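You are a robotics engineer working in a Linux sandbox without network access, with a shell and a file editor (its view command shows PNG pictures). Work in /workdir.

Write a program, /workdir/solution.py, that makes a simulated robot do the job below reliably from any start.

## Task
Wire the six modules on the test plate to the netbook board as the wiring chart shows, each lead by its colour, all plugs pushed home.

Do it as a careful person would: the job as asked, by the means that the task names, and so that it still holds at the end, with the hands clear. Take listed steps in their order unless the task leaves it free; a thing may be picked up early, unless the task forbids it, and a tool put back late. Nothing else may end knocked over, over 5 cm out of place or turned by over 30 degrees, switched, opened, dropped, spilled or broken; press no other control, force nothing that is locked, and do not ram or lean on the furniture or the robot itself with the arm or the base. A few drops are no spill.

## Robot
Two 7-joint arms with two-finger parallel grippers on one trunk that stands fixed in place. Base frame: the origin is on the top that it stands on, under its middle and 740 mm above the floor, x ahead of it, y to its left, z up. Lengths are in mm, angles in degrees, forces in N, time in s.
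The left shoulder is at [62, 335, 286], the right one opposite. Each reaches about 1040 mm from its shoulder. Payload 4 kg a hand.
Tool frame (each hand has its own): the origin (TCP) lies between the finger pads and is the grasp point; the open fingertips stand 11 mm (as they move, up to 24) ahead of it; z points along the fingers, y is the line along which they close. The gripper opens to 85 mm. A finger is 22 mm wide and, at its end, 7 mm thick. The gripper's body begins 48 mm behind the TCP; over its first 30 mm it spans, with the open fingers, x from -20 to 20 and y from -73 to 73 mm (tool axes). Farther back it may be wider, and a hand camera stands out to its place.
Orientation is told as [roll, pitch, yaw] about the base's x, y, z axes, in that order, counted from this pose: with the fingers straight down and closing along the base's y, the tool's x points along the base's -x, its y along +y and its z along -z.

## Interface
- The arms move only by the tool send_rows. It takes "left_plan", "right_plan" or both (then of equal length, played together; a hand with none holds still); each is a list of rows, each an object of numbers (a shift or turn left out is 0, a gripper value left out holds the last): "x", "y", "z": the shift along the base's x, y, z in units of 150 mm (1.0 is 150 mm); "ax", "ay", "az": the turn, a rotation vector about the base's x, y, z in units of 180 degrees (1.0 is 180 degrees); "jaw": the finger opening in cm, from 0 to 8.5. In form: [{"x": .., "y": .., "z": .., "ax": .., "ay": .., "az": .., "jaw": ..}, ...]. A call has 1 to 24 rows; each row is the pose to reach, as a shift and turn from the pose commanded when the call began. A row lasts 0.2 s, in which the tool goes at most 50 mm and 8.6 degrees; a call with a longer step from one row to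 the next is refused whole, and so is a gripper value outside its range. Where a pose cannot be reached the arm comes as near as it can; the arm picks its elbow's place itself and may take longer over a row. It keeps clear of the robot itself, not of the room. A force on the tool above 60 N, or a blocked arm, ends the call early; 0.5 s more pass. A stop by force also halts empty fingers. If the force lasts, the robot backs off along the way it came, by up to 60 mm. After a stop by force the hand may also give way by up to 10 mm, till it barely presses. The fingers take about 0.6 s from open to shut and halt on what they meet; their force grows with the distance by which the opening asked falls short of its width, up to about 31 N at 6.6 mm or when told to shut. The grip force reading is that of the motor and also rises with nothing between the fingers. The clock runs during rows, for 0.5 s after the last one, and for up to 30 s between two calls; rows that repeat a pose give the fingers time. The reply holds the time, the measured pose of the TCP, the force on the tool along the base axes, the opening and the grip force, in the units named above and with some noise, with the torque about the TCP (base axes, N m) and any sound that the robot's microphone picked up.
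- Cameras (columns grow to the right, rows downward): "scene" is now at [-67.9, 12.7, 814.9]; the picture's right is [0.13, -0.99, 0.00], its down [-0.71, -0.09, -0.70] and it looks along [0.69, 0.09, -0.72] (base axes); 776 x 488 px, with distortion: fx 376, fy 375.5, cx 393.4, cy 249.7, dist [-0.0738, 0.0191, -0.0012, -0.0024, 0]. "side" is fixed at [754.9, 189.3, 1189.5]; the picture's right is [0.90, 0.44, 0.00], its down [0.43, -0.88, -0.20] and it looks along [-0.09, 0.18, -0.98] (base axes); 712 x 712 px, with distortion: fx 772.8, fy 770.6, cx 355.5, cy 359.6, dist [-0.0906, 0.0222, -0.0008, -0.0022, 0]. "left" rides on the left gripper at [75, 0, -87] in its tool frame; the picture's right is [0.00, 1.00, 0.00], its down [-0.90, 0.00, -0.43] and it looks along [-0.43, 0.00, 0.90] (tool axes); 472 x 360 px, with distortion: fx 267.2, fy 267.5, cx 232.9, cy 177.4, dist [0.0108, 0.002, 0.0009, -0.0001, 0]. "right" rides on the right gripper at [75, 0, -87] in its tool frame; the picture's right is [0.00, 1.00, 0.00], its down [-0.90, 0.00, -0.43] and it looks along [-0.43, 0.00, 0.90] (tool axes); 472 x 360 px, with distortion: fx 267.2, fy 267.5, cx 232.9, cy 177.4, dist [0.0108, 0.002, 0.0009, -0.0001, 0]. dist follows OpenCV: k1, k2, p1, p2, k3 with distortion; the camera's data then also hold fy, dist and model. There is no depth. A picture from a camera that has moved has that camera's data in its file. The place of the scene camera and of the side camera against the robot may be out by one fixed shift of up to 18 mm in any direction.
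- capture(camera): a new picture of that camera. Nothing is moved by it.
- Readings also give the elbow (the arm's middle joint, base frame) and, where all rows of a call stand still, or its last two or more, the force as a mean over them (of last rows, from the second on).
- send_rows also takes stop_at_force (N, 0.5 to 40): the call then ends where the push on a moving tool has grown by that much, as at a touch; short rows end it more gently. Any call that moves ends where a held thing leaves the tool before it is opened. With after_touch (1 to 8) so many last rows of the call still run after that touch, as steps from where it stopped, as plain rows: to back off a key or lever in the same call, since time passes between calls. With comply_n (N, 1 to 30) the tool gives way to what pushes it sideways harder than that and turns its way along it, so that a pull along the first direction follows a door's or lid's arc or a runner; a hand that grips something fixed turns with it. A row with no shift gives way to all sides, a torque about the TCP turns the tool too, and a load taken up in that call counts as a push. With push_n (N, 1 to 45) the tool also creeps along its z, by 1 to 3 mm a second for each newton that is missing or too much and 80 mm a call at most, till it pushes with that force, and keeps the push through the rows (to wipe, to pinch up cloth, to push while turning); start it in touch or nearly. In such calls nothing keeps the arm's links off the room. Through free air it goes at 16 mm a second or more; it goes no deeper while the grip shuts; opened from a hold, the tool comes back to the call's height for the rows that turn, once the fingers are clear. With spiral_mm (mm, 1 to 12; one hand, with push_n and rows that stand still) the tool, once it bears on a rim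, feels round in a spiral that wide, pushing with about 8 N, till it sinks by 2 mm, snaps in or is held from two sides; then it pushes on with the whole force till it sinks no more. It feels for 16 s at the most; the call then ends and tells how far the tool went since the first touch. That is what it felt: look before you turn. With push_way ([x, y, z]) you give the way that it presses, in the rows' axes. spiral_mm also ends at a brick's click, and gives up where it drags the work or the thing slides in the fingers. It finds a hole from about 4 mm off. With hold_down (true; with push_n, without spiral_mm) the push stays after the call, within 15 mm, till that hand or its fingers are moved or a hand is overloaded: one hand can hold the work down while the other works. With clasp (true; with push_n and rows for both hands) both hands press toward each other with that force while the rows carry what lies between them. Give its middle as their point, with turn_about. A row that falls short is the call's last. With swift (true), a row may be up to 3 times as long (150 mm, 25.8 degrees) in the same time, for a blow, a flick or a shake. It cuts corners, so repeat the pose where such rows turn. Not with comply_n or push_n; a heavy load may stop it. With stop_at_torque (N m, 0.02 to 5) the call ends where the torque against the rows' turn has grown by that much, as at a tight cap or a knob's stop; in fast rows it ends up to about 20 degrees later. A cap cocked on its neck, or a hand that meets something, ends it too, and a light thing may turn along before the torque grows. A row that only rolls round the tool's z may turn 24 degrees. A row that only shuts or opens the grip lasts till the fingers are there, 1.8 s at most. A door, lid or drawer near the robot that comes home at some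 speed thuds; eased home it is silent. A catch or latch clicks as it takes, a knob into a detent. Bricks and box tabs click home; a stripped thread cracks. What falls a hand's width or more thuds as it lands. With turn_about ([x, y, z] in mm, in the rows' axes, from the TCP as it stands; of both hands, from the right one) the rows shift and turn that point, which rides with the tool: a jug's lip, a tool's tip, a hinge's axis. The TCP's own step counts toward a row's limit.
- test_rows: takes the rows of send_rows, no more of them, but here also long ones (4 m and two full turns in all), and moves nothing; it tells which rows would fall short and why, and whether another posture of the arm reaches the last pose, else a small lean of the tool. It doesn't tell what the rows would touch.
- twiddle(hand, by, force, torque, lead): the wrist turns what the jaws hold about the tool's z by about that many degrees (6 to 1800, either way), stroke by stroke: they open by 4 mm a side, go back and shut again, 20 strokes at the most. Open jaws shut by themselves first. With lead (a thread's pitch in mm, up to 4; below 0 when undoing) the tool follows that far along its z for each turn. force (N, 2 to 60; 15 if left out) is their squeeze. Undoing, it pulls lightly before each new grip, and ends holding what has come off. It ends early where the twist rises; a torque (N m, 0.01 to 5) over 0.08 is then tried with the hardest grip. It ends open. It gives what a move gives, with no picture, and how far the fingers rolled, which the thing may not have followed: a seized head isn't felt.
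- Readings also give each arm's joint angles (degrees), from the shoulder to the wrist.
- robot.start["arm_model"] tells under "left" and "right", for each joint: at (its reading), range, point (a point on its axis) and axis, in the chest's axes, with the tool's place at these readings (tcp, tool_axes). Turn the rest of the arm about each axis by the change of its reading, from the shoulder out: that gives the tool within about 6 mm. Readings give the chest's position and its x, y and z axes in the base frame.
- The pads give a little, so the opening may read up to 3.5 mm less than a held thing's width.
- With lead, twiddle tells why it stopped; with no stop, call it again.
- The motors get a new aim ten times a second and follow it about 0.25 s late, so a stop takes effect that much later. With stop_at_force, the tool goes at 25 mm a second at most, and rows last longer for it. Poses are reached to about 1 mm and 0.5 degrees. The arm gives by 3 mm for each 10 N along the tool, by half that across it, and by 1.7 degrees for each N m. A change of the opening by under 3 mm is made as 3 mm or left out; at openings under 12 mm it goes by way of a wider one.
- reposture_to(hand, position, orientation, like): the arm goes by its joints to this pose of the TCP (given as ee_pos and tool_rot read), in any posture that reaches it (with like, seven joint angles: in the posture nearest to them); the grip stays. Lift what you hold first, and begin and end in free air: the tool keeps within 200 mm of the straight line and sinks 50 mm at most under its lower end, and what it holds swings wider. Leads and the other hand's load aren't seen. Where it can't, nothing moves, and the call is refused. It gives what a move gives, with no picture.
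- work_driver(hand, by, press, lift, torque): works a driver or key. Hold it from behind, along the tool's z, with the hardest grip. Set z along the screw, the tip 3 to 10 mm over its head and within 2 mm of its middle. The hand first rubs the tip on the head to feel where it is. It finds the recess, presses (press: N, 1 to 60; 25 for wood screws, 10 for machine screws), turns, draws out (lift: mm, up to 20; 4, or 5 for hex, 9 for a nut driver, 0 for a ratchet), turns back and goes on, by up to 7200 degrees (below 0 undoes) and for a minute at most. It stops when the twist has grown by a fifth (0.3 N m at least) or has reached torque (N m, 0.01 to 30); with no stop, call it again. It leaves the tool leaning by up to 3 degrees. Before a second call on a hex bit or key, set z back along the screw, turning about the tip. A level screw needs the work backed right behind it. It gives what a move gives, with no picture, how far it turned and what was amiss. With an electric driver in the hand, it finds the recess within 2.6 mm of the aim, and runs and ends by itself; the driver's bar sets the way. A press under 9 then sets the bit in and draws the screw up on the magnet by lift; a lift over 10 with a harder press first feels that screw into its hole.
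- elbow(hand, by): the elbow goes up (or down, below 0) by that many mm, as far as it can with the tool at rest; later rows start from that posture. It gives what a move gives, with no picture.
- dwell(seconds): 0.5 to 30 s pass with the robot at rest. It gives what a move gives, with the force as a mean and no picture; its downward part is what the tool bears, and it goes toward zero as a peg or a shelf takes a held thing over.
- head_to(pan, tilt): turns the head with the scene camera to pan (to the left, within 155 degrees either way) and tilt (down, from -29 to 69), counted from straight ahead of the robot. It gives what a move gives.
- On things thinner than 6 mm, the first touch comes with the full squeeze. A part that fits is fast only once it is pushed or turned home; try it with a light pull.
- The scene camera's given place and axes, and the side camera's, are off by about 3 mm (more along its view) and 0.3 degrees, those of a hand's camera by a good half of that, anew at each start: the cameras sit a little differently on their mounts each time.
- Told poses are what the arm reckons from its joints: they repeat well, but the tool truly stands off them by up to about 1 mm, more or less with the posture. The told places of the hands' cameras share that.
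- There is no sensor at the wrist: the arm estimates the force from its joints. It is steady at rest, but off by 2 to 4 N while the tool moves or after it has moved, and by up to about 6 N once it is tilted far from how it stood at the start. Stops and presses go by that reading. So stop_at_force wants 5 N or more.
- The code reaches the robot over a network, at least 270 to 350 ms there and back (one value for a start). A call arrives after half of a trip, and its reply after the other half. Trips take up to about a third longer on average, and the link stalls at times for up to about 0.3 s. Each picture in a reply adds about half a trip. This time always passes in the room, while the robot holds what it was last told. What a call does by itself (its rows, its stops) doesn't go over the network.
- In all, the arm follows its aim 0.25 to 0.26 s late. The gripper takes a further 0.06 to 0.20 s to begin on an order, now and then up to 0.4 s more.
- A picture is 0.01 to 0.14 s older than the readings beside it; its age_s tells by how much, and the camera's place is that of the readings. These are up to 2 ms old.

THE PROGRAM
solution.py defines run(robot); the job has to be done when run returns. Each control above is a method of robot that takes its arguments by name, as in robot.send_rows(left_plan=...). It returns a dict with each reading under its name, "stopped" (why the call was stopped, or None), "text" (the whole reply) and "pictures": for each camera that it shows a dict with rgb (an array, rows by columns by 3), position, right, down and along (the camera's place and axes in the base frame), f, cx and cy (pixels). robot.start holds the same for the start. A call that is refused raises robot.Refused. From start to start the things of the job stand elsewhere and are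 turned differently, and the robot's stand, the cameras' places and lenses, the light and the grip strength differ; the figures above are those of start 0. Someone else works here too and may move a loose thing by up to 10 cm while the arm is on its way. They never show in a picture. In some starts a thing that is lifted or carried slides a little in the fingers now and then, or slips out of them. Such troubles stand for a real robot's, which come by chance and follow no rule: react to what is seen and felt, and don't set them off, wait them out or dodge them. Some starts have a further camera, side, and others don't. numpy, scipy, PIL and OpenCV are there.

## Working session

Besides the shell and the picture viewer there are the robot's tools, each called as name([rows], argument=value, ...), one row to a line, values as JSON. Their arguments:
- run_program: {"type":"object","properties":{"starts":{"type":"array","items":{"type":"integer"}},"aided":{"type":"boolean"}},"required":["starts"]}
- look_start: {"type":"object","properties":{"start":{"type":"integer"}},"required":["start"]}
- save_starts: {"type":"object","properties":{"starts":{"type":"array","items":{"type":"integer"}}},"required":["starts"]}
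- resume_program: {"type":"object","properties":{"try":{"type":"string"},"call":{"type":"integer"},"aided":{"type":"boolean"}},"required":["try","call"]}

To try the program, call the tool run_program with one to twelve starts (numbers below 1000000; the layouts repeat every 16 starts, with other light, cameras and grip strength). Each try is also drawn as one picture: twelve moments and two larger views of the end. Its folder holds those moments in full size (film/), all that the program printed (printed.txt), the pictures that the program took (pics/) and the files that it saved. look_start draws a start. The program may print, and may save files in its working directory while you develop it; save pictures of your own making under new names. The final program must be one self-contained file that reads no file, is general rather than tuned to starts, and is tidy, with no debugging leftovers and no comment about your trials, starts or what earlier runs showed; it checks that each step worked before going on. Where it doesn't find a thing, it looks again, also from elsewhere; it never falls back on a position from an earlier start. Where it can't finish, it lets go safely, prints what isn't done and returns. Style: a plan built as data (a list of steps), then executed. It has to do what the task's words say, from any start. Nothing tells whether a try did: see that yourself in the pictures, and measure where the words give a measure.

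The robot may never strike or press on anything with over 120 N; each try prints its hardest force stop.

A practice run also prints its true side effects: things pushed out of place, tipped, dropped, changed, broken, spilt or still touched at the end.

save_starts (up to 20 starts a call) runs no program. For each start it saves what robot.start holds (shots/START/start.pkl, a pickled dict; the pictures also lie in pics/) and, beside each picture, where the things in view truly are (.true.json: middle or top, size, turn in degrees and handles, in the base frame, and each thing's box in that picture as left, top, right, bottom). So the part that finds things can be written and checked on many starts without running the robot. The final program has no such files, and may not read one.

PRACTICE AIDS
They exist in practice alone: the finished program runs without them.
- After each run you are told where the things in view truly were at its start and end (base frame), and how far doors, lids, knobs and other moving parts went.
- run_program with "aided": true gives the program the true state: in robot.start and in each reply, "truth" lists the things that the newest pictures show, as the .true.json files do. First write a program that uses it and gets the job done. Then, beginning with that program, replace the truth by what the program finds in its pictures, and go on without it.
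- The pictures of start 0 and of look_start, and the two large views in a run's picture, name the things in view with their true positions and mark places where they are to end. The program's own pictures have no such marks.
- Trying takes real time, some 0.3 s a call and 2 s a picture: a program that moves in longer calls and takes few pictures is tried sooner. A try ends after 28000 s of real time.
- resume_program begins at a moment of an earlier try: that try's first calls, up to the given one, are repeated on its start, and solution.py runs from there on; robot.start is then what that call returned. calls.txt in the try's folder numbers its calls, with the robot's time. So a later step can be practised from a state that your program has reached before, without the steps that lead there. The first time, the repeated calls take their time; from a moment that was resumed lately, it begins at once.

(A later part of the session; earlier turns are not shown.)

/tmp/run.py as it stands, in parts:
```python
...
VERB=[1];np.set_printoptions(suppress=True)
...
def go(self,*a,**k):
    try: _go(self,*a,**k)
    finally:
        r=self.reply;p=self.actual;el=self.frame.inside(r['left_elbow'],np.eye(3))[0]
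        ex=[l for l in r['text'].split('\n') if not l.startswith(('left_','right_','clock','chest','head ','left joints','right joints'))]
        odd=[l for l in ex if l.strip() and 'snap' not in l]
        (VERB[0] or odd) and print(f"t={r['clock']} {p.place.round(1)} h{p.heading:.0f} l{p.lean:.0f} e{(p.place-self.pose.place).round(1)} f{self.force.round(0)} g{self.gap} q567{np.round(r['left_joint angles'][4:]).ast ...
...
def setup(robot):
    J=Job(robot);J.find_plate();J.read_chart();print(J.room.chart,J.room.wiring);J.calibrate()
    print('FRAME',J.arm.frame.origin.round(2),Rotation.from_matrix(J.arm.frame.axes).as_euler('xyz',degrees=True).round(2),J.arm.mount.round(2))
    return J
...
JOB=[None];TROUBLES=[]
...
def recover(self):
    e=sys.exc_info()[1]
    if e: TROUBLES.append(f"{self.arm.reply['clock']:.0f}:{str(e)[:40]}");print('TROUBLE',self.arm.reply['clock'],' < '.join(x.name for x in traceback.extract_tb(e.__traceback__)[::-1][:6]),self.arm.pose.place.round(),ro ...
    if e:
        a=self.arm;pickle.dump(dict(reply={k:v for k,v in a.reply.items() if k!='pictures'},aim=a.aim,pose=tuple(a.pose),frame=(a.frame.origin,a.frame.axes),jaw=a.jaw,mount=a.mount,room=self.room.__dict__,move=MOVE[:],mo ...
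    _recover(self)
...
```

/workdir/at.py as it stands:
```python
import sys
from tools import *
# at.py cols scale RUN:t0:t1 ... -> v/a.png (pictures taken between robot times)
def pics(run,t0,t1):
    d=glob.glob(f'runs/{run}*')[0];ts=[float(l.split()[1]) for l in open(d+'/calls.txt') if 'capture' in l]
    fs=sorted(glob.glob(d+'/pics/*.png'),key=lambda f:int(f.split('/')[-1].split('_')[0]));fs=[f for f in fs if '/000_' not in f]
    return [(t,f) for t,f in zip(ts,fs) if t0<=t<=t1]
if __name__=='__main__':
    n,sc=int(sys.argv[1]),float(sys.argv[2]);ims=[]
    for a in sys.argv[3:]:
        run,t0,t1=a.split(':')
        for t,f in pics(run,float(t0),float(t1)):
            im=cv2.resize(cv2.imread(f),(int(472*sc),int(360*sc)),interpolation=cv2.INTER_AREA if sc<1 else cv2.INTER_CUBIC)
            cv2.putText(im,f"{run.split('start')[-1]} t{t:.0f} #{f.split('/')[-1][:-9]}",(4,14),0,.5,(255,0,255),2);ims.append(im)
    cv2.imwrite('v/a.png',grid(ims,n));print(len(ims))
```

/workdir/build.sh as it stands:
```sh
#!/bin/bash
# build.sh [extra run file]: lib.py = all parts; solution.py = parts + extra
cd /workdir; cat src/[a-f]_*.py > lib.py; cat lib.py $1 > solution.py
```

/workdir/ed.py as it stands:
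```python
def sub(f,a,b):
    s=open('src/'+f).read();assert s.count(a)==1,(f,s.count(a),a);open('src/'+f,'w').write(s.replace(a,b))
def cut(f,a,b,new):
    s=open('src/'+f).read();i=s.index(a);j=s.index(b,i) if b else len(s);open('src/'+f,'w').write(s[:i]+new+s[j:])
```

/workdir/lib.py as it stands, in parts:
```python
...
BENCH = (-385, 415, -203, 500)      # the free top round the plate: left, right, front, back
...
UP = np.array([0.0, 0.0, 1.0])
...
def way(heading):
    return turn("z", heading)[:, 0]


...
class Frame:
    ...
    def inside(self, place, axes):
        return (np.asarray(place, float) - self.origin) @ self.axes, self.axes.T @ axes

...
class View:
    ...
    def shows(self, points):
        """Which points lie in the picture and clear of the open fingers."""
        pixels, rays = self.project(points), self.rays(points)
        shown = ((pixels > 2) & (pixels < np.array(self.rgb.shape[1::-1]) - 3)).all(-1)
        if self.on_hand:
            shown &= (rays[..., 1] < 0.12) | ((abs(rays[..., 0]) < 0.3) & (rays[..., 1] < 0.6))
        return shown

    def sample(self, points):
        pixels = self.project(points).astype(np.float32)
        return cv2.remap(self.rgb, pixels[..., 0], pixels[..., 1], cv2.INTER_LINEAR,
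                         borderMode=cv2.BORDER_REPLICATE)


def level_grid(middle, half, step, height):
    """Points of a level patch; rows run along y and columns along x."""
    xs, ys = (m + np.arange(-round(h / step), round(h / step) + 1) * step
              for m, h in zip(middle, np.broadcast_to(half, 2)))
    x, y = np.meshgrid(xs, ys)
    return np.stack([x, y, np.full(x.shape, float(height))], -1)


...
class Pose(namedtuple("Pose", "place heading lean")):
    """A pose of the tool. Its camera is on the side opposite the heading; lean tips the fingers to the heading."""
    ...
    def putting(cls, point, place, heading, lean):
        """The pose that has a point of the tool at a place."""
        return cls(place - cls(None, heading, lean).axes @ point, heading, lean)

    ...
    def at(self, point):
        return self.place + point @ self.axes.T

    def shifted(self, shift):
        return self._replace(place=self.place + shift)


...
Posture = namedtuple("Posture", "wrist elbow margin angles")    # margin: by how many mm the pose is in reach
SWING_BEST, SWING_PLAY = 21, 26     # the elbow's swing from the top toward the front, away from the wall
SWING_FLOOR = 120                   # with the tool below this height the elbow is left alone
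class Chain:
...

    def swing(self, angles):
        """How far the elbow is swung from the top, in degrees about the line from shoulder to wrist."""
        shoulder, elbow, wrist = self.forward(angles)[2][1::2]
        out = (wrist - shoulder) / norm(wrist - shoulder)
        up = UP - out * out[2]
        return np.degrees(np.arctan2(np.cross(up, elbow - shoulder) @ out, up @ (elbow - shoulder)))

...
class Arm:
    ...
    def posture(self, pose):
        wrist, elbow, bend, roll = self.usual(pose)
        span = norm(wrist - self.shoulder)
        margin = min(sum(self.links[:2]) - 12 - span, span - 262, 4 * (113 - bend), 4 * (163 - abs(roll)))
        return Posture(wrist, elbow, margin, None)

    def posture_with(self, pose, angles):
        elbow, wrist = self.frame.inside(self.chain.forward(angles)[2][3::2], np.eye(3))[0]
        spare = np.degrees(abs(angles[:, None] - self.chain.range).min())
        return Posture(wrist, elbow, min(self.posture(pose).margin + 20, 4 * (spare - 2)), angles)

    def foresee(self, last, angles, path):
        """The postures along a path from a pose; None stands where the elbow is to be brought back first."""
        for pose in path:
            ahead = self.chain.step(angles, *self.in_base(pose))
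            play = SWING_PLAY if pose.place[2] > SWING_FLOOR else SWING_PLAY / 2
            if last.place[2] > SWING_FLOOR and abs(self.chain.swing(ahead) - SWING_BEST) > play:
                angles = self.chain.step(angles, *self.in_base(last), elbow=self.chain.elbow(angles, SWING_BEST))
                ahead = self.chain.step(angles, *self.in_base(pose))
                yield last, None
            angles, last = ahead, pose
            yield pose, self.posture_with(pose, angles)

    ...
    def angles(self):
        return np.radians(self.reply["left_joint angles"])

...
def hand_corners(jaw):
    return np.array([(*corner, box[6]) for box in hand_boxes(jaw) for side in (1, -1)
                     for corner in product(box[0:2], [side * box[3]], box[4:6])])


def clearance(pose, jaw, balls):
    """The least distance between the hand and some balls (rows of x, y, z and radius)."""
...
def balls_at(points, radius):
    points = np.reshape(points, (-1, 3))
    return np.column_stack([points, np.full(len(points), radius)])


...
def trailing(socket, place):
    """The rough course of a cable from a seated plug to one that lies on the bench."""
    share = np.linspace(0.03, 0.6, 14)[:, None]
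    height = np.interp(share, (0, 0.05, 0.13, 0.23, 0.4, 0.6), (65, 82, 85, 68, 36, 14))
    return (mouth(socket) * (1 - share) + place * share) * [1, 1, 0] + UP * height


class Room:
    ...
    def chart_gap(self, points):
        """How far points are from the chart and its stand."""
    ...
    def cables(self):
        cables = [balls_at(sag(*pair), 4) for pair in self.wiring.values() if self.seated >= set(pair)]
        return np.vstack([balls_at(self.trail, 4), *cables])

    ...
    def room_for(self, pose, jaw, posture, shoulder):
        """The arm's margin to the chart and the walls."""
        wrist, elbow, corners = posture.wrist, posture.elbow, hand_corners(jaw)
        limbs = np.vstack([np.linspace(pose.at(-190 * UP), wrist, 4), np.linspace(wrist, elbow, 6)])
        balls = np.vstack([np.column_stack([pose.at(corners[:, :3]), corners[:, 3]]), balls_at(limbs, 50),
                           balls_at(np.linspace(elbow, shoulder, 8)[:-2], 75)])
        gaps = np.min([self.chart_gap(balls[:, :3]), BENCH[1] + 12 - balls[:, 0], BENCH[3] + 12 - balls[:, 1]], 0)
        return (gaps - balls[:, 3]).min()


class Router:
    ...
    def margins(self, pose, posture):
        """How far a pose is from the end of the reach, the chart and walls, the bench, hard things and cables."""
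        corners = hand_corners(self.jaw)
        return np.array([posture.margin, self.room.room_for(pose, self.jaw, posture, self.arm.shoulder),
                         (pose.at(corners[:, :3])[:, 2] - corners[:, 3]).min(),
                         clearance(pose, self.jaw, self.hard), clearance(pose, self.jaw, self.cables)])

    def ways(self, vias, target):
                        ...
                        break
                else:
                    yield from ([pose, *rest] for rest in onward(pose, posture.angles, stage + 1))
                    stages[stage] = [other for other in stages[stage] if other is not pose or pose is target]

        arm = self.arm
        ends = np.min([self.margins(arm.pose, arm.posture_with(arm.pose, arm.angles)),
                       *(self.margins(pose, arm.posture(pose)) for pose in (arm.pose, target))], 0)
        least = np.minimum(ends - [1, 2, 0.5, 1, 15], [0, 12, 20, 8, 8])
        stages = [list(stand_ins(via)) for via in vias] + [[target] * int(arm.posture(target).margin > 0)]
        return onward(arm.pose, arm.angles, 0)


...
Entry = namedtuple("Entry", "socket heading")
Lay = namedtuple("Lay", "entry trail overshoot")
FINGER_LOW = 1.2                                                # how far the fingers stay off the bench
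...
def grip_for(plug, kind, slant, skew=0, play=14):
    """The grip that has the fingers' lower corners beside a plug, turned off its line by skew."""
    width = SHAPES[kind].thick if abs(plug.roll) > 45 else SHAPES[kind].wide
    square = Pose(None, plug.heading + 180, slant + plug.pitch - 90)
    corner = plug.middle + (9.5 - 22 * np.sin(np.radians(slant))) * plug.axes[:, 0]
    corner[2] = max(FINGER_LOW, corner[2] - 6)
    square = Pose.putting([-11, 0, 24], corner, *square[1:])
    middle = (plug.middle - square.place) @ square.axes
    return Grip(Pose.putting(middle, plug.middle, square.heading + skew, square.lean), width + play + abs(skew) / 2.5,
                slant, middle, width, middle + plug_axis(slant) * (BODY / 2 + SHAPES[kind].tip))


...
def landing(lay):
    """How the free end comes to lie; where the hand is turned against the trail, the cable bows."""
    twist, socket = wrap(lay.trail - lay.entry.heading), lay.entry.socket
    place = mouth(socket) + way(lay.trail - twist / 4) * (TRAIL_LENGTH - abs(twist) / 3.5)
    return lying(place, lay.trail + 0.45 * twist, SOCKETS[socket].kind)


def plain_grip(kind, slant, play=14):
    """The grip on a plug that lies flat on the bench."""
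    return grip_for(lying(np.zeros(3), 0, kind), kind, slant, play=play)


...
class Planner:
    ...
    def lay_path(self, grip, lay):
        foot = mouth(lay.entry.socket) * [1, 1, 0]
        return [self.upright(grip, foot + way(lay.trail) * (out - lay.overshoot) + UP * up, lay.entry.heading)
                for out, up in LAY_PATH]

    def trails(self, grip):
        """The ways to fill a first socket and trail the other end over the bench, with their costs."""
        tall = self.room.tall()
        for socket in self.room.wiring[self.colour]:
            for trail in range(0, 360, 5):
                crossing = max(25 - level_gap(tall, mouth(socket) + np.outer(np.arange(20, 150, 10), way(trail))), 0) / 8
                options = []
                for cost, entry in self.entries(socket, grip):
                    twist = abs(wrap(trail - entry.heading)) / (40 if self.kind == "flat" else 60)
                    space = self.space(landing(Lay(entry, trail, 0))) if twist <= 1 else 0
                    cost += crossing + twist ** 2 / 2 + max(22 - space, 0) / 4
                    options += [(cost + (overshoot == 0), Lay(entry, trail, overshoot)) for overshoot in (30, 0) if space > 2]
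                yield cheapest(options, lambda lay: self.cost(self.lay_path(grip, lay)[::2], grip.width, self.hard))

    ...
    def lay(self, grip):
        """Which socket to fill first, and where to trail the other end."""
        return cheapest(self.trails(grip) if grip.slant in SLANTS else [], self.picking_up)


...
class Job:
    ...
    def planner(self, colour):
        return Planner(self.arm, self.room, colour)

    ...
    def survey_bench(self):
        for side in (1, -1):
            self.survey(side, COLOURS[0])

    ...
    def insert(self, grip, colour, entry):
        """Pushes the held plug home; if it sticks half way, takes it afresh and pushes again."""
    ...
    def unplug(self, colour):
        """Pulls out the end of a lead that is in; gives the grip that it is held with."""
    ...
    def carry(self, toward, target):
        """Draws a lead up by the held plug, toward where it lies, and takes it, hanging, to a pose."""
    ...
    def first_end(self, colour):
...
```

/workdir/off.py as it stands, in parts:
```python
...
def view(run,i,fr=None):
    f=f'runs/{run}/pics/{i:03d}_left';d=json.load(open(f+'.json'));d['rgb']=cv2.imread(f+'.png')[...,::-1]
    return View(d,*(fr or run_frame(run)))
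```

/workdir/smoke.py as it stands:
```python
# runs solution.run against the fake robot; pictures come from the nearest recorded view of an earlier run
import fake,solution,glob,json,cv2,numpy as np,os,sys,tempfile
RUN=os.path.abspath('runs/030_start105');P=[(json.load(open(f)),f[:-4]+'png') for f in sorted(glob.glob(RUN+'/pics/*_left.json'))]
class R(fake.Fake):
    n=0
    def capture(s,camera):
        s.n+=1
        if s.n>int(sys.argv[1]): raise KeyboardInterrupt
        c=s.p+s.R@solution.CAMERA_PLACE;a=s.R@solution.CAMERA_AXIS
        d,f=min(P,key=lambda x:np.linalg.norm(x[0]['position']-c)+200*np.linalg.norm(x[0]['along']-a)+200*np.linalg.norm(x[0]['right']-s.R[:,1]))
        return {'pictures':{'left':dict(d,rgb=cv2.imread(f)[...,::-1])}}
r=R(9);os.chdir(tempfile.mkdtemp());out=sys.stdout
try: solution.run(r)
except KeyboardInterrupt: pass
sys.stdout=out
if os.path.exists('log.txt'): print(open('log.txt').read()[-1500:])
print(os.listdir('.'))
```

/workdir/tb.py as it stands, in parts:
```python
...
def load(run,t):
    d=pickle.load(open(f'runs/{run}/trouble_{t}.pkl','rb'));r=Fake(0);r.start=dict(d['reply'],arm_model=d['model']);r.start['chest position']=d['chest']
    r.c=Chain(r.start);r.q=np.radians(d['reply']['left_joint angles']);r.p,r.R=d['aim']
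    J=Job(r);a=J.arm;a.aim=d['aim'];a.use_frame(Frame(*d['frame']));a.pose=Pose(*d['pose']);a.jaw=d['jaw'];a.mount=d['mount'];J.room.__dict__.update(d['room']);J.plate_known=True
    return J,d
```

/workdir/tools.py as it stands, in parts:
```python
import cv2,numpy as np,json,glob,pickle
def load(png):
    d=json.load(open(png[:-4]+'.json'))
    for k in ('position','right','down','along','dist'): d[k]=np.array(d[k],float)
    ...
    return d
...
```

```bash
cd /workdir; python3 - <<'EOF'
from ed import *
# A: the joints' spare is a margin of its own, and the upper arm keeps off the vertical
sub('c_arm.py','''    def swing(self, angles):
        """How far''','''    def spare(self, angles):
        """By how many degrees the joints stay off their ends, and the upper arm off the vertical, where it would flip."""
        return np.degrees(min(abs(angles[:, None] - self.range).min(), angles[1]))

    def swing(self, angles):
        """How far''')
sub('c_arm.py','''        spare = np.degrees(abs(angles[:, None] - self.chain.range).min())
        return Posture(wrist, elbow, min(self.posture(pose).margin + 20, 4 * (spare - 2)), angles)''',
'''        return Posture(wrist, elbow, self.posture(pose).margin + 20, angles)''')
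sub('c_arm.py','''            play = SWING_PLAY if pose.place[2] > SWING_FLOOR else SWING_PLAY / 2
            if last.place[2] > SWING_FLOOR and abs(self.chain.swing(ahead) - SWING_BEST) > play:''',
'''            play = SWING_PLAY if pose.place[2] > SWING_FLOOR and np.degrees(ahead[1]) > 15 else SWING_PLAY / 2
            if last.place[2] > SWING_FLOOR and abs(self.chain.swing(ahead) - SWING_BEST) > play:''')
sub('c_arm.py','''        """How far a pose is from the end of the reach, the chart and walls, the bench, hard things and cables."""
        corners = hand_corners(self.jaw)
        return np.array([posture.margin, self.room.room_for(pose, self.jaw, posture, self.arm.shoulder),
                         (pose.at(corners[:, :3])[:, 2] - corners[:, 3]).min(),
                         clearance(pose, self.jaw, self.hard), clearance(pose, self.jaw, self.cables)])''',
'''        """How far a pose is from the end of the reach, chart and walls, bench, hard things, cables and the joints' ends."""
        corners = hand_corners(self.jaw)
        return np.array([posture.margin, self.room.room_for(pose, self.jaw, posture, self.arm.shoulder),
                         (pose.at(corners[:, :3])[:, 2] - corners[:, 3]).min(),
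                         clearance(pose, self.jaw, self.hard), clearance(pose, self.jaw, self.cables),
                         np.inf if posture.angles is None else self.arm.chain.spare(posture.angles)])''')
sub('c_arm.py','''        least = np.minimum(ends - [1, 2, 0.5, 1, 15], [0, 12, 20, 8, 8])''','''        least = np.minimum(ends - [1, 4, 0.5, 1, 15, 0.3], [0, 12, 20, 8, 8, 2])''')
# B: the upper arm is thick at its root
sub('c_arm.py','''                           balls_at(np.linspace(elbow, shoulder, 8)[:-2], 75)])
        gaps = np.min([self.chart_gap(balls[:, :3]), BENCH[1] + 12 - balls[:, 0], BENCH[3] + 12 - balls[:, 1]], 0)''',
'''                           balls_at(np.linspace(elbow, shoulder, 13)[:-2], np.clip(np.arange(11) * 5 + 55, 75, 92))])
        gaps = np.min([self.chart_gap(balls[:, :3]), BENCH[1] + 12 - balls[:, 0], BENCH[3] + 12 - balls[:, 1]], 0)''')
# C
sub('d_job.py','''    square = Pose.putting([-11, 0, 24], corner, *square[1:])''','''    square = Pose.putting([-11, 0, 24], corner, *square[1:])
    square = square.shifted(UP * max(FINGER_LOW - square.at([11, 0, 24])[2], 0))''')
sub('d_job.py','way(trail))), 0) / 8','way(trail))), 0) / 4')
EOF
./build.sh /dev/null; python3 - <<'EOF'
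from lib import *
for s in (32,50,65,90,105,115):
  for k in ('flat','barrel'):
    g=plain_grip(k,s);print(s,k,g.pose.place.round(1),g.pose.lean,g.middle.round(1),[g.pose.at([x,0,24]).round(1) for x in (-11,11)])
EOF
sed -n '/wire the red/,/wire the yellow/p' runs/032_start223/log.txt | head -14 | cut -c1-250
```

```text
32 flat [-16.7   0.   23.2] -58 [-7.1 -0.  24.1] [array([-2.2, -0. ,  1.2]), array([ 9.5, -0. , 19.9])]
32 barrel [-16.7   0.   23.2] -58 [-6.2 -0.  23.6] [array([-2.2, -0. ,  1.2]), array([ 9.5, -0. , 19.9])]
50 flat [-14.4   0.   26.7] -40 [-3.2 -0.  26.2] [array([-7.4, -0. ,  1.2]), array([ 9.5, -0. , 15.3])]
50 barrel [-14.4   0.   26.7] -40 [-2.6 -0.  25.4] [array([-7.4, -0. ,  1.2]), array([ 9.5, -0. , 15.3])]
65 flat [-10.6   0.   27.6] -25 [-0.1 -0.  25.4] [array([-10.4,  -0. ,   1.2]), array([ 9.5, -0. , 10.5])]
65 barrel [-10.6   0.   27.6] -25 [ 0.3 -0.  24.5] [array([-10.4,  -0. ,   1.2]), array([ 9.5, -0. , 10.5])]
90 flat [-1.5 -0.  25.2] 0 [ 1.5 -0.  20.7] [array([-12.5,   0. ,   1.2]), array([ 9.5, -0. ,  1.2])]
90 barrel [-1.5 -0.  25.2] 0 [ 1.5 -0.  19.7] [array([-12.5,   0. ,   1.2]), array([ 9.5, -0. ,  1.2])]
105 flat [ 5.1 -0.  27.2] 15 [ 1.  -0.  23.3] [array([-11.8,  -0. ,   6.9]), array([ 9.5, -0. ,  1.2])]
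105 barrel [ 5.1 -0.  27.2] 15 [ 0.7 -0.  22.3] [array([-11.8,  -0. ,   6.9]), array([ 9.5, -0. ,  1.2])]
115 flat [ 9.7 -0.  27.6] 25 [ 1. -0. 25.] [array([-10.4,   0. ,  10.5]), array([ 9.5, -0. ,  1.2])]
115 barrel [ 9.7 -0.  27.6] 25 [ 0.6 -0.  24.1] [array([-10.4,   0. ,  10.5]), array([ 9.5, -0. ,  1.2])]
== wire the red lead 696.5
   fit red [308.7 142.    7.2] [102.2  -5.4 -13.1] 0.18
   grip skew 10 slant 115
Trying to wire the red lead: the arm fell short
TROUBLE 738.2 halt < go < go < settle < grasp < first_end [306. 151.  27.] 292 25 gap 29.6
   fit red [221.8 -72.1   6.3] [-146.8   -3.9   13.2] 0.166
   grip skew -20 slant 115
Trying to wire the red lead: the arm fell short
TROUBLE 777.0 halt < go < go < settle < grasp < first_end [213. -76.  27.] 13 26 gap 30.4
t=778.8 [214.  -76.8  26.9] h13 l26 e[0. 0. 0.] f[-4.  0.  3.] g29.6 q567[ -4  56 125] sw23 stopped in row 2 (left hand): the held thing left the tool; the commanded pose is now the measured one stopped in row 2 (left hand): the held thing left the t
   fit red [307.8 142.6   7.8] [103.6  -6.2 -15.9] 0.159
   grip skew 10 slant 115
Trying to wire the red lead: the arm fell short
TROUBLE 814.4 halt < go < go < settle < grasp < first_end [306. 152.  27.] 294 25 gap 29.2
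```

```bash
cd /workdir; cat > e6.py <<'EOF'
def tr(J,col,tag):
    o={}
    for cam in ('scene','side'):
        try: d=J.robot.capture(camera=cam)
        except J.robot.Refused: continue
        for t in d.get('truth',[]):
            if t['name'].startswith(col):
                c=J.arm.frame.inside(t['centre'],np.eye(3))[0].round()
                o[tuple(c)]=f"{t['name'][-4:]}{c}"+(f" yaw{t['yaw']-45:.0f} tilt{t['tilt']}" if 'plug' in t['name'] else '')
    print('TR',tag,J.arm.reply['clock'],J.arm.pose.place.round(),round(J.arm.pose.heading),*o.values())
def seat_first(self, colour, grip, toward, lay):
    arm, plan = self.arm, self.planner(colour)
    path = plan.lay_path(grip, lay);print(lay,'expect',landing(lay).middle.round())
    self.carry(toward, path[0]);tr(self,colour,'arrive')
    arm.go(path[0], speed=80, rest=5);tr(self,colour,'hang')
    for p in path[1:]: arm.go(p, speed=80);tr(self,colour,'lay')
    self.trail_ends[colour] = landing(lay).middle
    self.insert(grip, colour, lay.entry);tr(self,colour,'in')
    self.room.trail = trailing(lay.entry.socket, self.trail_ends[colour])
def main(robot):
    VERB[0]=0;J=setup(robot);JOB[0]=J;J.survey_bench();col='blue';robot.head_to(pan=30,tilt=45)
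    lays=iter([Lay(Entry('C',90),70,30),Lay(Entry('C',90),70,30),Lay(Entry('C',270),230,30),Lay(Entry('C',90),70,30)])
    Job.seat_first=lambda s,c,g,t:seat_first(s,c,g,t,next(lays))
    J.first_end(col)
    for k in range(3):
        g=J.unplug(col);tr(J,col,'out');J.seat_first(col,g,np.zeros(3))
    J.recover()
EOF
cat dev.py e6.py > /tmp/run.py; ./build.sh /tmp/run.py; OMP_NUM_THREADS=1 python3 smoke.py 10 | tail -5
```

```text
    VERB[0]=0;J=setup(robot);JOB[0]=J;J.survey_bench();col='blue';robot.head_to(pan=30,tilt=45)
                                                                  ^^^^^^^^^^^^^
AttributeError: 'R' object has no attribute 'head_to'

['log.txt']
```

run_program(starts=[221,212], aided=true)

```text
start 221: the program ran to its end; ended at 368 s after 240 calls; force stops 0; side effects: none; picture: runs/034_start221/film.png
truly, at the start (base frame, mm): white lead middle [797.0, 620.0, 2.0]; white plug middle [872.0, 511.0, 5.0], turned 35.0 degrees; white plug middle [723.0, 728.0, 5.0], turned 35.0 degrees; green lead middle [337.0, 238.0, 2.0]; green plug middle [436.0, 148.0, 6.0], turned 48.0 degrees; green plug middle [238.0, 328.0, 6.0], turned 48.0 degrees; blue lead middle [708.0, 638.0, 2.0]; blue plug middle [779.0, 527.0, 5.0], turned 33.0 degrees; blue plug middle [636.0, 748.0, 5.0], turned 33.0 degrees; yellow lead middle [399.0, 270.0, 2.0]; yellow plug middle [513.0, 203.0, 6.0], turned 60.0 degrees; yellow plug middle [285.0, 337.0, 6.0], turned 60.0 degrees; orange lead middle [419.0, 208.0, 2.0]; orange plug middle [528.0, 134.0, 5.0], turned 56.0 degrees; orange plug middle [310.0, 282.0, 5.0], turned 56.0 degrees; red lead middle [766.0, 691.0, 2.0]
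truly, at the end (base frame, mm): white lead middle [797.0, 620.0, 2.0]; white plug middle [872.0, 511.0, 5.0], turned 35.0 degrees; white plug middle [723.0, 728.0, 5.0], turned 35.0 degrees; green lead middle [337.0, 238.0, 2.0]; green plug middle [436.0, 148.0, 6.0], turned 48.0 degrees; green plug middle [238.0, 328.0, 6.0], turned 48.0 degrees; blue lead middle [547.0, 429.0, 34.0]; blue plug middle [498.0, 537.0, 5.0], turned -167.0 degrees; blue plug middle [601.0, 371.0, 38.0], turned -135.0 degrees; yellow lead middle [399.0, 270.0, 2.0]; yellow plug middle [513.0, 203.0, 6.0], turned 60.0 degrees; yellow plug middle [285.0, 337.0, 6.0], turned 60.0 degrees; orange lead middle [419.0, 208.0, 2.0]; orange plug middle [528.0, 134.0, 5.0], turned 56.0 degrees; orange plug middle [310.0, 282.0, 5.0], turned 56.0 degrees; red lead middle [766.0, 691.0, 2.0]
END 1

start 212: the program ran to its end; ended at 347 s after 239 calls; force stops 0; side effects: none; picture: runs/034_start212/film.png
truly, at the start (base frame, mm): white lead middle [829.0, 557.0, 2.0]; white plug middle [925.0, 467.0, 5.0], turned 47.0 degrees; white plug middle [733.0, 646.0, 5.0], turned 47.0 degrees; green lead middle [366.0, 258.0, 2.0]; green plug middle [455.0, 158.0, 6.0], turned 41.0 degrees; green plug middle [276.0, 358.0, 6.0], turned 42.0 degrees; blue lead middle [735.0, 569.0, 2.0]; blue plug middle [848.0, 503.0, 5.0], turned 60.0 degrees; blue plug middle [621.0, 635.0, 5.0], turned 60.0 degrees; yellow lead middle [467.0, 276.0, 2.0]; yellow plug middle [544.0, 169.0, 6.0], turned 36.0 degrees; yellow plug middle [390.0, 382.0, 6.0], turned 36.0 degrees; orange lead middle [407.0, 183.0, 3.0]; orange plug middle [485.0, 77.0, 5.0], turned 42.0 degrees; orange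 plug middle [339.0, 295.0, 6.0], turned 32.0 degrees; red lead middle [845.0, 639.0, 2.0]
truly, at the end (base frame, mm): white lead middle [829.0, 557.0, 2.0]; white plug middle [925.0, 467.0, 5.0], turned 47.0 degrees; white plug middle [733.0, 646.0, 5.0], turned 47.0 degrees; green lead middle [366.0, 258.0, 2.0]; green plug middle [455.0, 158.0, 6.0], turned 41.0 degrees; green plug middle [276.0, 358.0, 6.0], turned 42.0 degrees; blue lead middle [554.0, 432.0, 34.0]; blue plug middle [602.0, 371.0, 38.0], turned 45.0 degrees; blue plug middle [507.0, 542.0, 5.0], turned 12.0 degrees; yellow lead middle [467.0, 276.0, 2.0]; yellow plug middle [544.0, 169.0, 6.0], turned 36.0 degrees; yellow plug middle [390.0, 382.0, 6.0], turned 36.0 degrees; orange lead middle [407.0, 183.0, 3.0]; orange plug middle [485.0, 77.0, 5.0], turned 42.0 degrees; orange plug middle [339.0, 295.0, 6.0], turned 32.0 degrees; red lead middle [845.0, 639.0, 2.0]
END 1
```

```bash
cd /workdir; for s in 221 212; do grep "^TR\|^Lay\|NOTE\|push" runs/034_start$s/log.txt | grep -v "TR lay" | cut -c1-190; done
```

```text
   NOTE picked [ 0.4 -0.4  1.4] tilt 90 yaw -25
Lay(entry=Entry(socket='C', heading=90), trail=70, overshoot=30) expect [ 17. 184.   4.]
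TR arrive 110.1 [ 19. 122. 221.] 90 lead[ 18. 170. 155.] plug[ 16. 181.  26.] yaw-182 tilt2 plug[ 20. 140. 197.] yaw-179 tilt1 lead[ 18. 170. 154.]
TR hang 113.2 [ 19. 122. 221.] 90 lead[ 18. 170. 154.] plug[ 20. 140. 197.] yaw-179 tilt1
   NOTE hover [0.2 0.  2.4] tilt 1 yaw -179
   push -3.3/-1 -1.2/-1 0.3/2 1.6/6 2.7/6 3.6/10 4.3/14 8.2/9 [0. 1. 9.] [-31.6   0. ] True True
TR in 146.4 [-32. -56. 120.] 90 lead[-28.  78.  35.] plug[ 16. 188.   5.] yaw-214 tilt90 plug[-32.  -0.  38.] yaw-179 tilt1
TR out 162.9 [-32. -19. 104.] 90 lead[-18.  73.  70.] plug[ 16. 180.   7.] yaw-198 tilt72 plug[-32.  -0.  82.] yaw-180 tilt1
Lay(entry=Entry(socket='C', heading=90), trail=70, overshoot=30) expect [ 17. 184.   4.]
TR arrive 168.8 [ 19. 122. 221.] 90 lead[ 22. 175. 157.] plug[ 27. 196.  30.] yaw-183 tilt4 plug[ 20. 140. 199.] yaw-180 tilt1 lead[ 20. 171. 157.]
TR hang 171.8 [ 19. 122. 221.] 90 lead[ 19. 168. 156.] plug[ 20. 140. 199.] yaw-180 tilt1
   NOTE hover [-0.   0.1 -0.5] tilt 0 yaw -180
   push -3.8/0 -1.1/0 1.3/1 3.0/4 3.5/7 4.5/8 5.5/10 7.9/11 10.2/11 [-0. -0. 11.] [-31.8  -0.1] True True
TR in 206.5 [-32. -56. 118.] 90 lead[-29.  78.  34.] plug[ 14. 187.   5.] yaw-214 tilt90 plug[-32.  -0.  38.] yaw-180 tilt0
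TR out 221.5 [-32. -19. 104.] 90 lead[-19.  72.  69.] plug[ 13. 180.   7.] yaw-198 tilt72 plug[-32.  -0.  83.] yaw-180 tilt0
Lay(entry=Entry(socket='C', heading=270), trail=230, overshoot=30) expect [-124. -160.    4.]
TR arrive 232.5 [-128.  -96.  221.] 270 lead[-128. -144.  156.] plug[-126. -156.   27.] yaw-3 tilt2 plug[-128. -115.  200.] yaw-1 tilt0 lead[-128. -142.  156.] plug[-128. -152.   27.] yaw-3 
TR hang 235.7 [-128.  -96.  221.] 270 lead[-128. -141.  156.] plug[-128. -149.   27.] yaw-3 tilt2 plug[-128. -115.  200.] yaw-1 tilt0
   NOTE hover [-0.3  0.2 -1.3] tilt 0 yaw -1
   push -3.4/1 -1.2/-0 1.4/0 2.7/2 4.1/6 5.5/6 6.2/9 8.0/11 10.8/10 [-0. -1. 10.] [-31.8  -0.5] True True
TR in 270.7 [-32.  56. 117.] 270 lead[-48. -74.  35.] plug[-128. -152.    5.] yaw-66 tilt90 plug[-32.  -0.  38.] yaw0 tilt1
TR out 285.6 [-32.  19. 104.] 270 lead[-62. -65.  68.] plug[-133. -151.    7.] yaw-45 tilt72 plug[-32.   1.  83.] yaw0 tilt1
Lay(entry=Entry(socket='C', heading=90), trail=70, overshoot=30) expect [ 17. 184.   4.]
TR arrive 296.9 [ 19. 122. 221.] 90 lead[ 23. 172. 155.] plug[ 30. 184.  26.] yaw-184 tilt3 plug[ 19. 140. 199.] yaw-179 tilt5 lead[ 20. 169. 154.] plug[ 25. 179.  25.] yaw-183 tilt1
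TR hang 300.0 [ 19. 122. 221.] 90 lead[ 19. 168. 154.] plug[ 20. 176.  25.] yaw-182 tilt2 plug[ 19. 140. 199.] yaw-179 tilt5
   NOTE hover [ 1.   0.9 -0.2] tilt 5 yaw -179
   push -4.1/2 -1.5/1 0.8/0 0.8/3 0.8/8 0.7/11 0.7/15 [-1. -1. 15.] [-31.7  -0.3] False False
   push 1.0/8 1.0/11 1.0/16 [-1.  1. 16.] [-30.3  -1.3] False False
   push 3.0/7 3.8/8 4.8/10 5.8/10 8.8/9 [-1.  0.  9.] [-32.1   0.9] True True
TR in 354.0 [-32. -55. 120.] 90 lead[-30.  80.  34.] plug[ 12. 191.   5.] yaw-212 tilt90 plug[-33.   0.  38.] yaw-180 tilt2
   NOTE picked [1.2 0.1 0.1] tilt 90 yaw 15
Lay(entry=Entry(socket='C', heading=90), trail=70, overshoot=30) expect [ 17. 184.   4.]
TR arrive 92.4 [ 19. 122. 221.] 90 lead[ 14. 175. 161.] plug[ 19. 140. 200.] yaw0 tilt1 plug[  0. 193.  34.] yaw-13 tilt9 lead[ 18. 173. 160.] plug[ 10. 188.  32.] yaw-16 tilt5
TR hang 95.4 [ 19. 122. 221.] 90 lead[ 22. 168. 158.] plug[ 19. 140. 200.] yaw0 tilt1 plug[ 22. 178.  29.] yaw-19 tilt2
   NOTE hover [ 1.2 -0.5  0.4] tilt 1 yaw 0
   push -3.3/0 -0.6/0 1.1/0 2.1/6 3.0/7 3.5/9 4.6/12 4.7/16 6.7/15 9.9/15 [-1.  1. 15.] [-31.4   0.1] True True
TR in 130.4 [-32. -56. 119.] 90 lead[-21.  76.  36.] plug[-32.   0.  38.] yaw0 tilt3 plug[ 19. 189.   6.] yaw-29 tilt90
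TR out 144.9 [-32. -19. 104.] 90 lead[-15.  72.  72.] plug[-32.   0.  83.] yaw0 tilt3 plug[ 17. 178.   8.] yaw-18 tilt72 lead[-15.  72.  71.] plug[-32.   0.  82.] yaw0 tilt3
Lay(entry=Entry(socket='C', heading=90), trail=70, overshoot=30) expect [ 17. 184.   4.]
TR arrive 150.6 [ 19. 122. 221.] 90 lead[ 24. 168. 159.] plug[ 20. 141. 201.] yaw0 tilt3 plug[ 27. 180.  30.] yaw-19 tilt0 lead[ 23. 168. 159.] plug[ 26. 178.  30.] yaw-19 tilt1
TR hang 153.6 [ 19. 122. 221.] 90 lead[ 23. 166. 158.] plug[ 20. 141. 201.] yaw0 tilt3 plug[ 24. 175.  29.] yaw-19 tilt1
   NOTE hover [-0.1 -0.6 -0.6] tilt 3 yaw 0
   push -3.5/0 -0.6/2 1.5/2 2.5/5 3.7/7 4.0/10 5.0/12 6.1/15 6.1/18 8.6/18 10.4/18 [ 0.  0. 18.] [-31.5   0.6] True True
TR in 194.2 [-32. -56. 118.] 90 lead[-22.  78.  34.] plug[-32.   0.  38.] yaw0 tilt0 plug[ 23. 189.   6.] yaw-32 tilt90
TR out 208.8 [-32. -19. 104.] 90 lead[-15.  71.  69.] plug[-32.   0.  82.] yaw0 tilt1 plug[ 21. 178.   8.] yaw-19 tilt72
Lay(entry=Entry(socket='C', heading=270), trail=230, overshoot=30) expect [-124. -160.    4.]
TR arrive 219.8 [-128.  -96.  221.] 270 lead[-131. -143.  156.] plug[-129. -115.  199.] yaw-181 tilt0 plug[-131. -155.   27.] yaw-199 tilt2 lead[-131. -141.  156.] plug[-131. -151.   27.] ya
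TR hang 222.9 [-128.  -96.  221.] 270 lead[-132. -140.  156.] plug[-129. -115.  199.] yaw-181 tilt0 plug[-132. -149.   27.] yaw-200 tilt2
   NOTE hover [ 0.3 -0.4 -0. ] tilt 0 yaw -181
   push -3.9/0 -0.9/1 1.2/0 1.9/2 3.5/6 3.8/8 4.1/12 5.4/13 5.4/17 8.0/16 10.3/16 [ 2. -2. 16.] [-31.4  -0.3] True True
TR in 263.7 [-32.  58. 117.] 270 lead[-54. -73.  35.] plug[-32.   0.  38.] yaw-181 tilt0 plug[-135. -151.    5.] yaw114 tilt90
TR out 278.4 [-32.  19. 104.] 270 lead[-66. -64.  69.] plug[-32.   0.  82.] yaw-181 tilt1 plug[-138. -150.    7.] yaw135 tilt72
Lay(entry=Entry(socket='C', heading=90), trail=70, overshoot=30) expect [ 17. 184.   4.]
TR arrive 293.8 [ 19. 122. 221.] 90 lead[ 26. 167. 158.] plug[ 19. 140. 201.] yaw0 tilt0 plug[ 34. 178.  29.] yaw-21 tilt2 lead[ 24. 166. 157.] plug[ 30. 175.  28.] yaw-20 tilt2
TR hang 296.8 [ 19. 122. 221.] 90 lead[ 23. 166. 157.] plug[ 19. 140. 201.] yaw0 tilt0 plug[ 25. 173.  28.] yaw-19 tilt2
   NOTE hover [ 0.2 -0.3 -0.4] tilt 0 yaw 0
   push -3.5/1 -1.1/0 1.8/2 2.4/4 3.3/6 3.7/9 4.9/12 6.0/13 6.0/17 8.2/17 10.6/19 [-1.  0. 19.] [-31.5   0.7] True True
TR in 333.0 [-32. -55. 118.] 90 lead[-22.  77.  34.] plug[-32.   0.  38.] yaw0 tilt1 plug[ 22. 188.   6.] yaw-33 tilt90
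```

```bash
cd /workdir; grep -A14 "wire the white" runs/030_start96/log.txt | cut -c1-170; python3 at.py 4 0.8 030_start96:420:520 032_start221:965:985 032_start221:1056:1085 032_start221:1142:1165
```

```text
12
```

View /workdir/v/a.png

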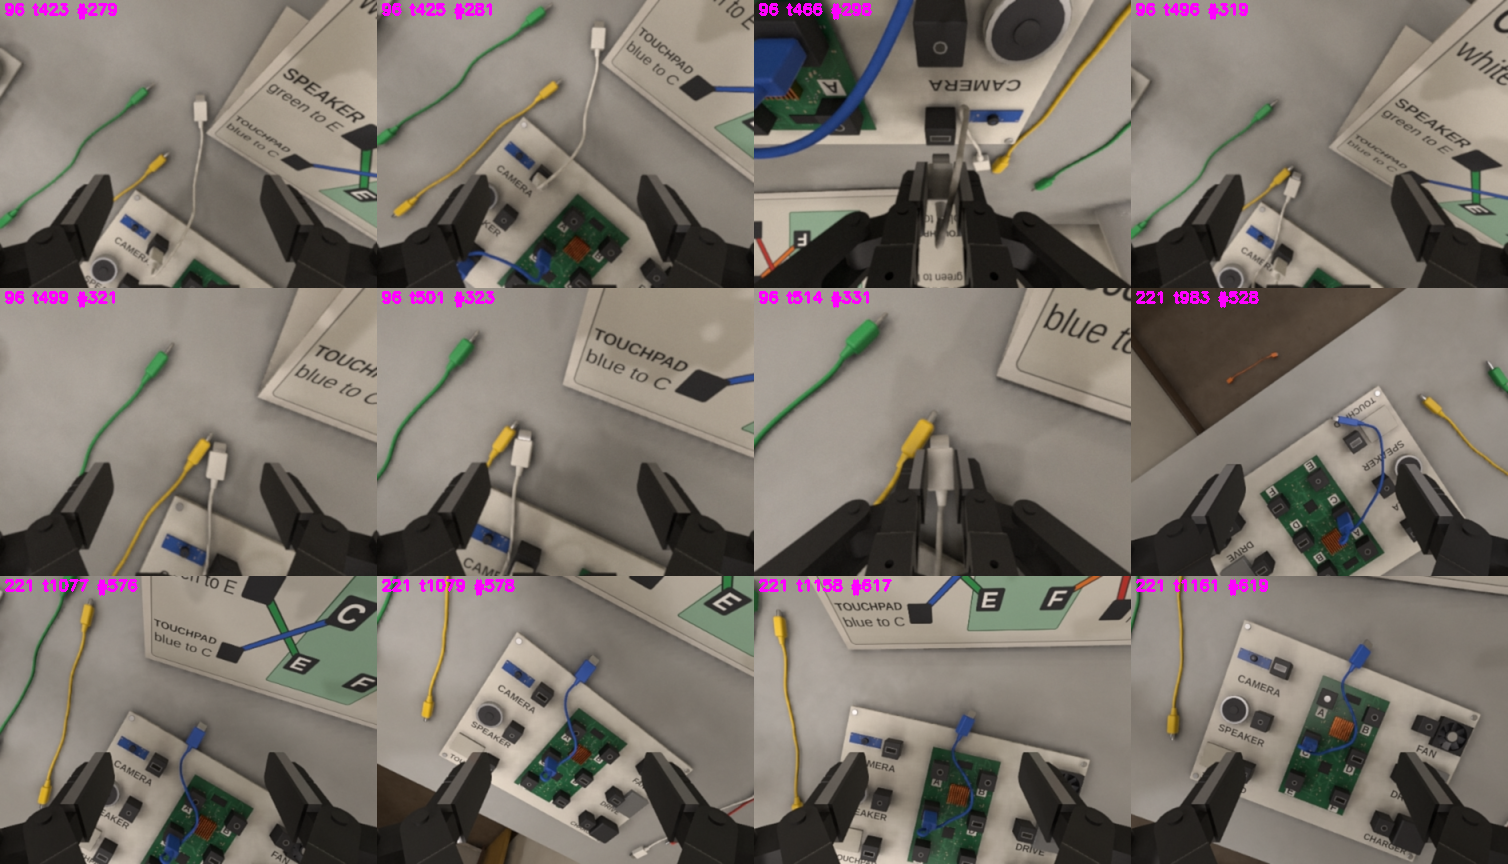

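```bash
cd /workdir
grep -h "leant" runs/032_start218/log.txt | head -3 | cut -c60-420; cat runs/032_start218/printed.txt | head -5; python3 - <<'EOF'
import json,glob
d=json.load(open('/workdir/shots/0/pics/000_scene.true.json')) if glob.glob('/workdir/shots/0/pics/000_scene.true.json') else None
print(glob.glob('/workdir/shots/0/*')+glob.glob('/workdir/shots/0/pics/*'))
for t in (d if isinstance(d,list) else d.get('things',d)): print({k:v for k,v in t.items() if k!='box'})
EOF
```

```text
.  2. -1.] g31.2 q567[-70  64 104] sw8  the left upper arm leant on something, up to 18 N
.  2. -1.] g31.2 q567[-70  64 104] sw8  the left upper arm leant on something, up to 22 N
.  2. -1.] g31.2 q567[-70  63 104] sw8  the left upper arm leant on something, up to 25 N
END 12 583:the lead had to be laid elsewhere first
['/workdir/shots/0/start.pkl', '/workdir/shots/0/pics', '/workdir/shots/0/pics/000_scene.png', '/workdir/shots/0/pics/000_left.json', '/workdir/shots/0/pics/000_left.png', '/workdir/shots/0/pics/000_side.true.json', '/workdir/shots/0/pics/000_scene.json', '/workdir/shots/0/pics/000_scene.true.json', '/workdir/shots/0/pics/000_right.true.json', '/workdir/shots/0/pics/000_right.png', '/workdir/shots/0/pics/000_left.true.json', '/workdir/shots/0/pics/000_side.json', '/workdir/shots/0/pics/000_right.json', '/workdir/shots/0/pics/000_side.png']
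{'name': 'white lead', 'centre': [824.0, 570.0, 2.0], 'corners': [[759.0, 654.0, 5.0], [889.0, 484.0, 5.0], [889.0, 484.0, 5.0], [759.0, 654.0, 5.0]], 'top_z': 5.0}
{'name': 'white plug', 'centre': [904.0, 465.0, 5.0], 'size': [17.0, 9.0, 35.0], 'yaw': 37.0, 'tilt': 90, 'foot_top_z': [0.0, 9.0]}
{'name': 'white plug', 'centre': [744.0, 674.0, 5.0], 'size': [17.0, 9.0, 35.0], 'yaw': 37.0, 'tilt': 90, 'foot_top_z': [0.0, 9.0]}
{'name': 'green lead', 'centre': [368.0, 275.0, 2.0], 'corners': [[309.0, 364.0, 6.0], [427.0, 186.0, 6.0], [427.0, 186.0, 6.0], [309.0, 364.0, 6.0]], 'top_z': 6.0}
{'name': 'green plug', 'centre': [442.0, 163.0, 6.0], 'size': [11.0, 11.0, 40.0], 'yaw': 33.0, 'tilt': 90, 'foot_top_z': [0.0, 11.0]}
{'name': 'green plug', 'centre': [295.0, 387.0, 6.0], 'size': [11.0, 11.0, 40.0], 'yaw': 32.0, 'tilt': 90, 'foot_top_z': [0.0, 11.0]}
{'name': 'blue lead', 'centre': [754.0, 578.0, 2.0], 'corners': [[671.0, 646.0, 5.0], [671.0, 646.0, 5.0], [836.0, 509.0, 5.0], [836.0, 509.0, 5.0]], 'top_z': 5.0}
{'name': 'blue plug', 'centre': [854.0, 494.0, 5.0], 'size': [17.0, 9.0, 35.0], 'yaw': 50.0, 'tilt': 90, 'foot_top_z': [0.0, 9.0]}
{'name': 'blue plug', 'centre': [653.0, 662.0, 5.0], 'size': [17.0, 9.0, 35.0], 'yaw': 50.0, 'tilt': 90, 'foot_top_z': [0.0, 9.0]}
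{'name': 'yellow lead', 'centre': [464.0, 286.0, 2.0], 'corners': [[403.0, 374.0, 6.0], [525.0, 198.0, 6.0], [525.0, 198.0, 6.0], [403.0, 374.0, 6.0]], 'top_z': 6.0}
{'name': 'yellow plug', 'centre': [539.0, 178.0, 6.0], 'size': [11.0, 11.0, 36.0], 'yaw': 35.0, 'tilt': 90, 'foot_top_z': [0.0, 11.0]}
{'name': 'yellow plug', 'centre': [389.0, 394.0, 6.0], 'size': [11.0, 11.0, 36.0], 'yaw': 35.0, 'tilt': 90, 'foot_top_z': [0.0, 11.0]}
{'name': 'orange lead', 'centre': [423.0, 181.0, 3.0], 'corners': [[386.0, 281.0, 6.0], [468.0, 84.0, 5.0], [468.0, 84.0, 5.0], [386.0, 281.0, 6.0]], 'top_z': 6.0}
{'name': 'orange plug', 'centre': [480.0, 63.0, 5.0], 'size': [17.0, 9.0, 35.0], 'yaw': 28.0, 'tilt': 90, 'foot_top_z': [0.0, 9.0]}
{'name': 'orange plug', 'centre': [380.0, 305.0, 5.0], 'size': [17.0, 9.0, 35.0], 'yaw': 14.0, 'tilt': 88, 'foot_top_z': [0.0, 10.0]}
{'name': 'red lead', 'centre': [790.0, 663.0, 2.0], 'corners': [[729.0, 751.0, 6.0], [851.0, 575.0, 6.0], [851.0, 575.0, 6.0], [729.0, 751.0, 6.0]], 'top_z': 6.0}
```

```bash
cd /workdir; cat off.py; cat > w7.py <<'EOF'
from off import *
run='032_start213'
ids=sorted(int(f.split('/')[-1].split('_')[0]) for f in glob.glob(f'runs/{run}/pics/*_left.json'))[3:9]
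V=[view(run,i) for i in ids]
for name,m,h in (('board',(0,-25),(14,30)),('boardback',(0,72),(14,10)),('plate',(-115,-45),(30,8)),('copper',(0,30),10)):
    r=[]
    for z in np.arange(2,30,1):
        g=level_grid(m,h,.5,z);S=np.array([v.sample(g).mean(-1) for v in V if v.shows(g).all()]);S=S-S.mean((1,2),keepdims=True);S/=S.std((1,2),keepdims=True);r.append(S.var(0).mean())
    print(name,2+np.argmin(r),len(S))
g=level_grid((0,0),(185,130),.4,12);im=np.median([v.sample(g) for v in V[:3]],0)
cv2.imwrite('v/a.png',im[::-1,:,::-1].clip(0,255).astype(np.uint8))
EOF
python3 w7.py
```

```text
# offline loader: views of a run in that run's frame
import glob,json,re,cv2,numpy as np
from lib import *
np.set_printoptions(suppress=True)
def run_frame(run):
    l=[x for x in open(f'runs/{run}/log.txt') if x.startswith('FRAME')][0]
    v=[float(x) for x in re.findall(r'-?\d+\.?\d*',l)]
    return Frame(v[:3],Rotation.from_euler('xyz',v[3:6],degrees=True).as_matrix()),np.array(v[6:12])
def view(run,i,fr=None):
    f=f'runs/{run}/pics/{i:03d}_left';d=json.load(open(f+'.json'));d['rgb']=cv2.imread(f+'.png')[...,::-1]
    return View(d,*(fr or run_frame(run)))
board 14 6
boardback 14 6
plate 9 6
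copper 22 6
```

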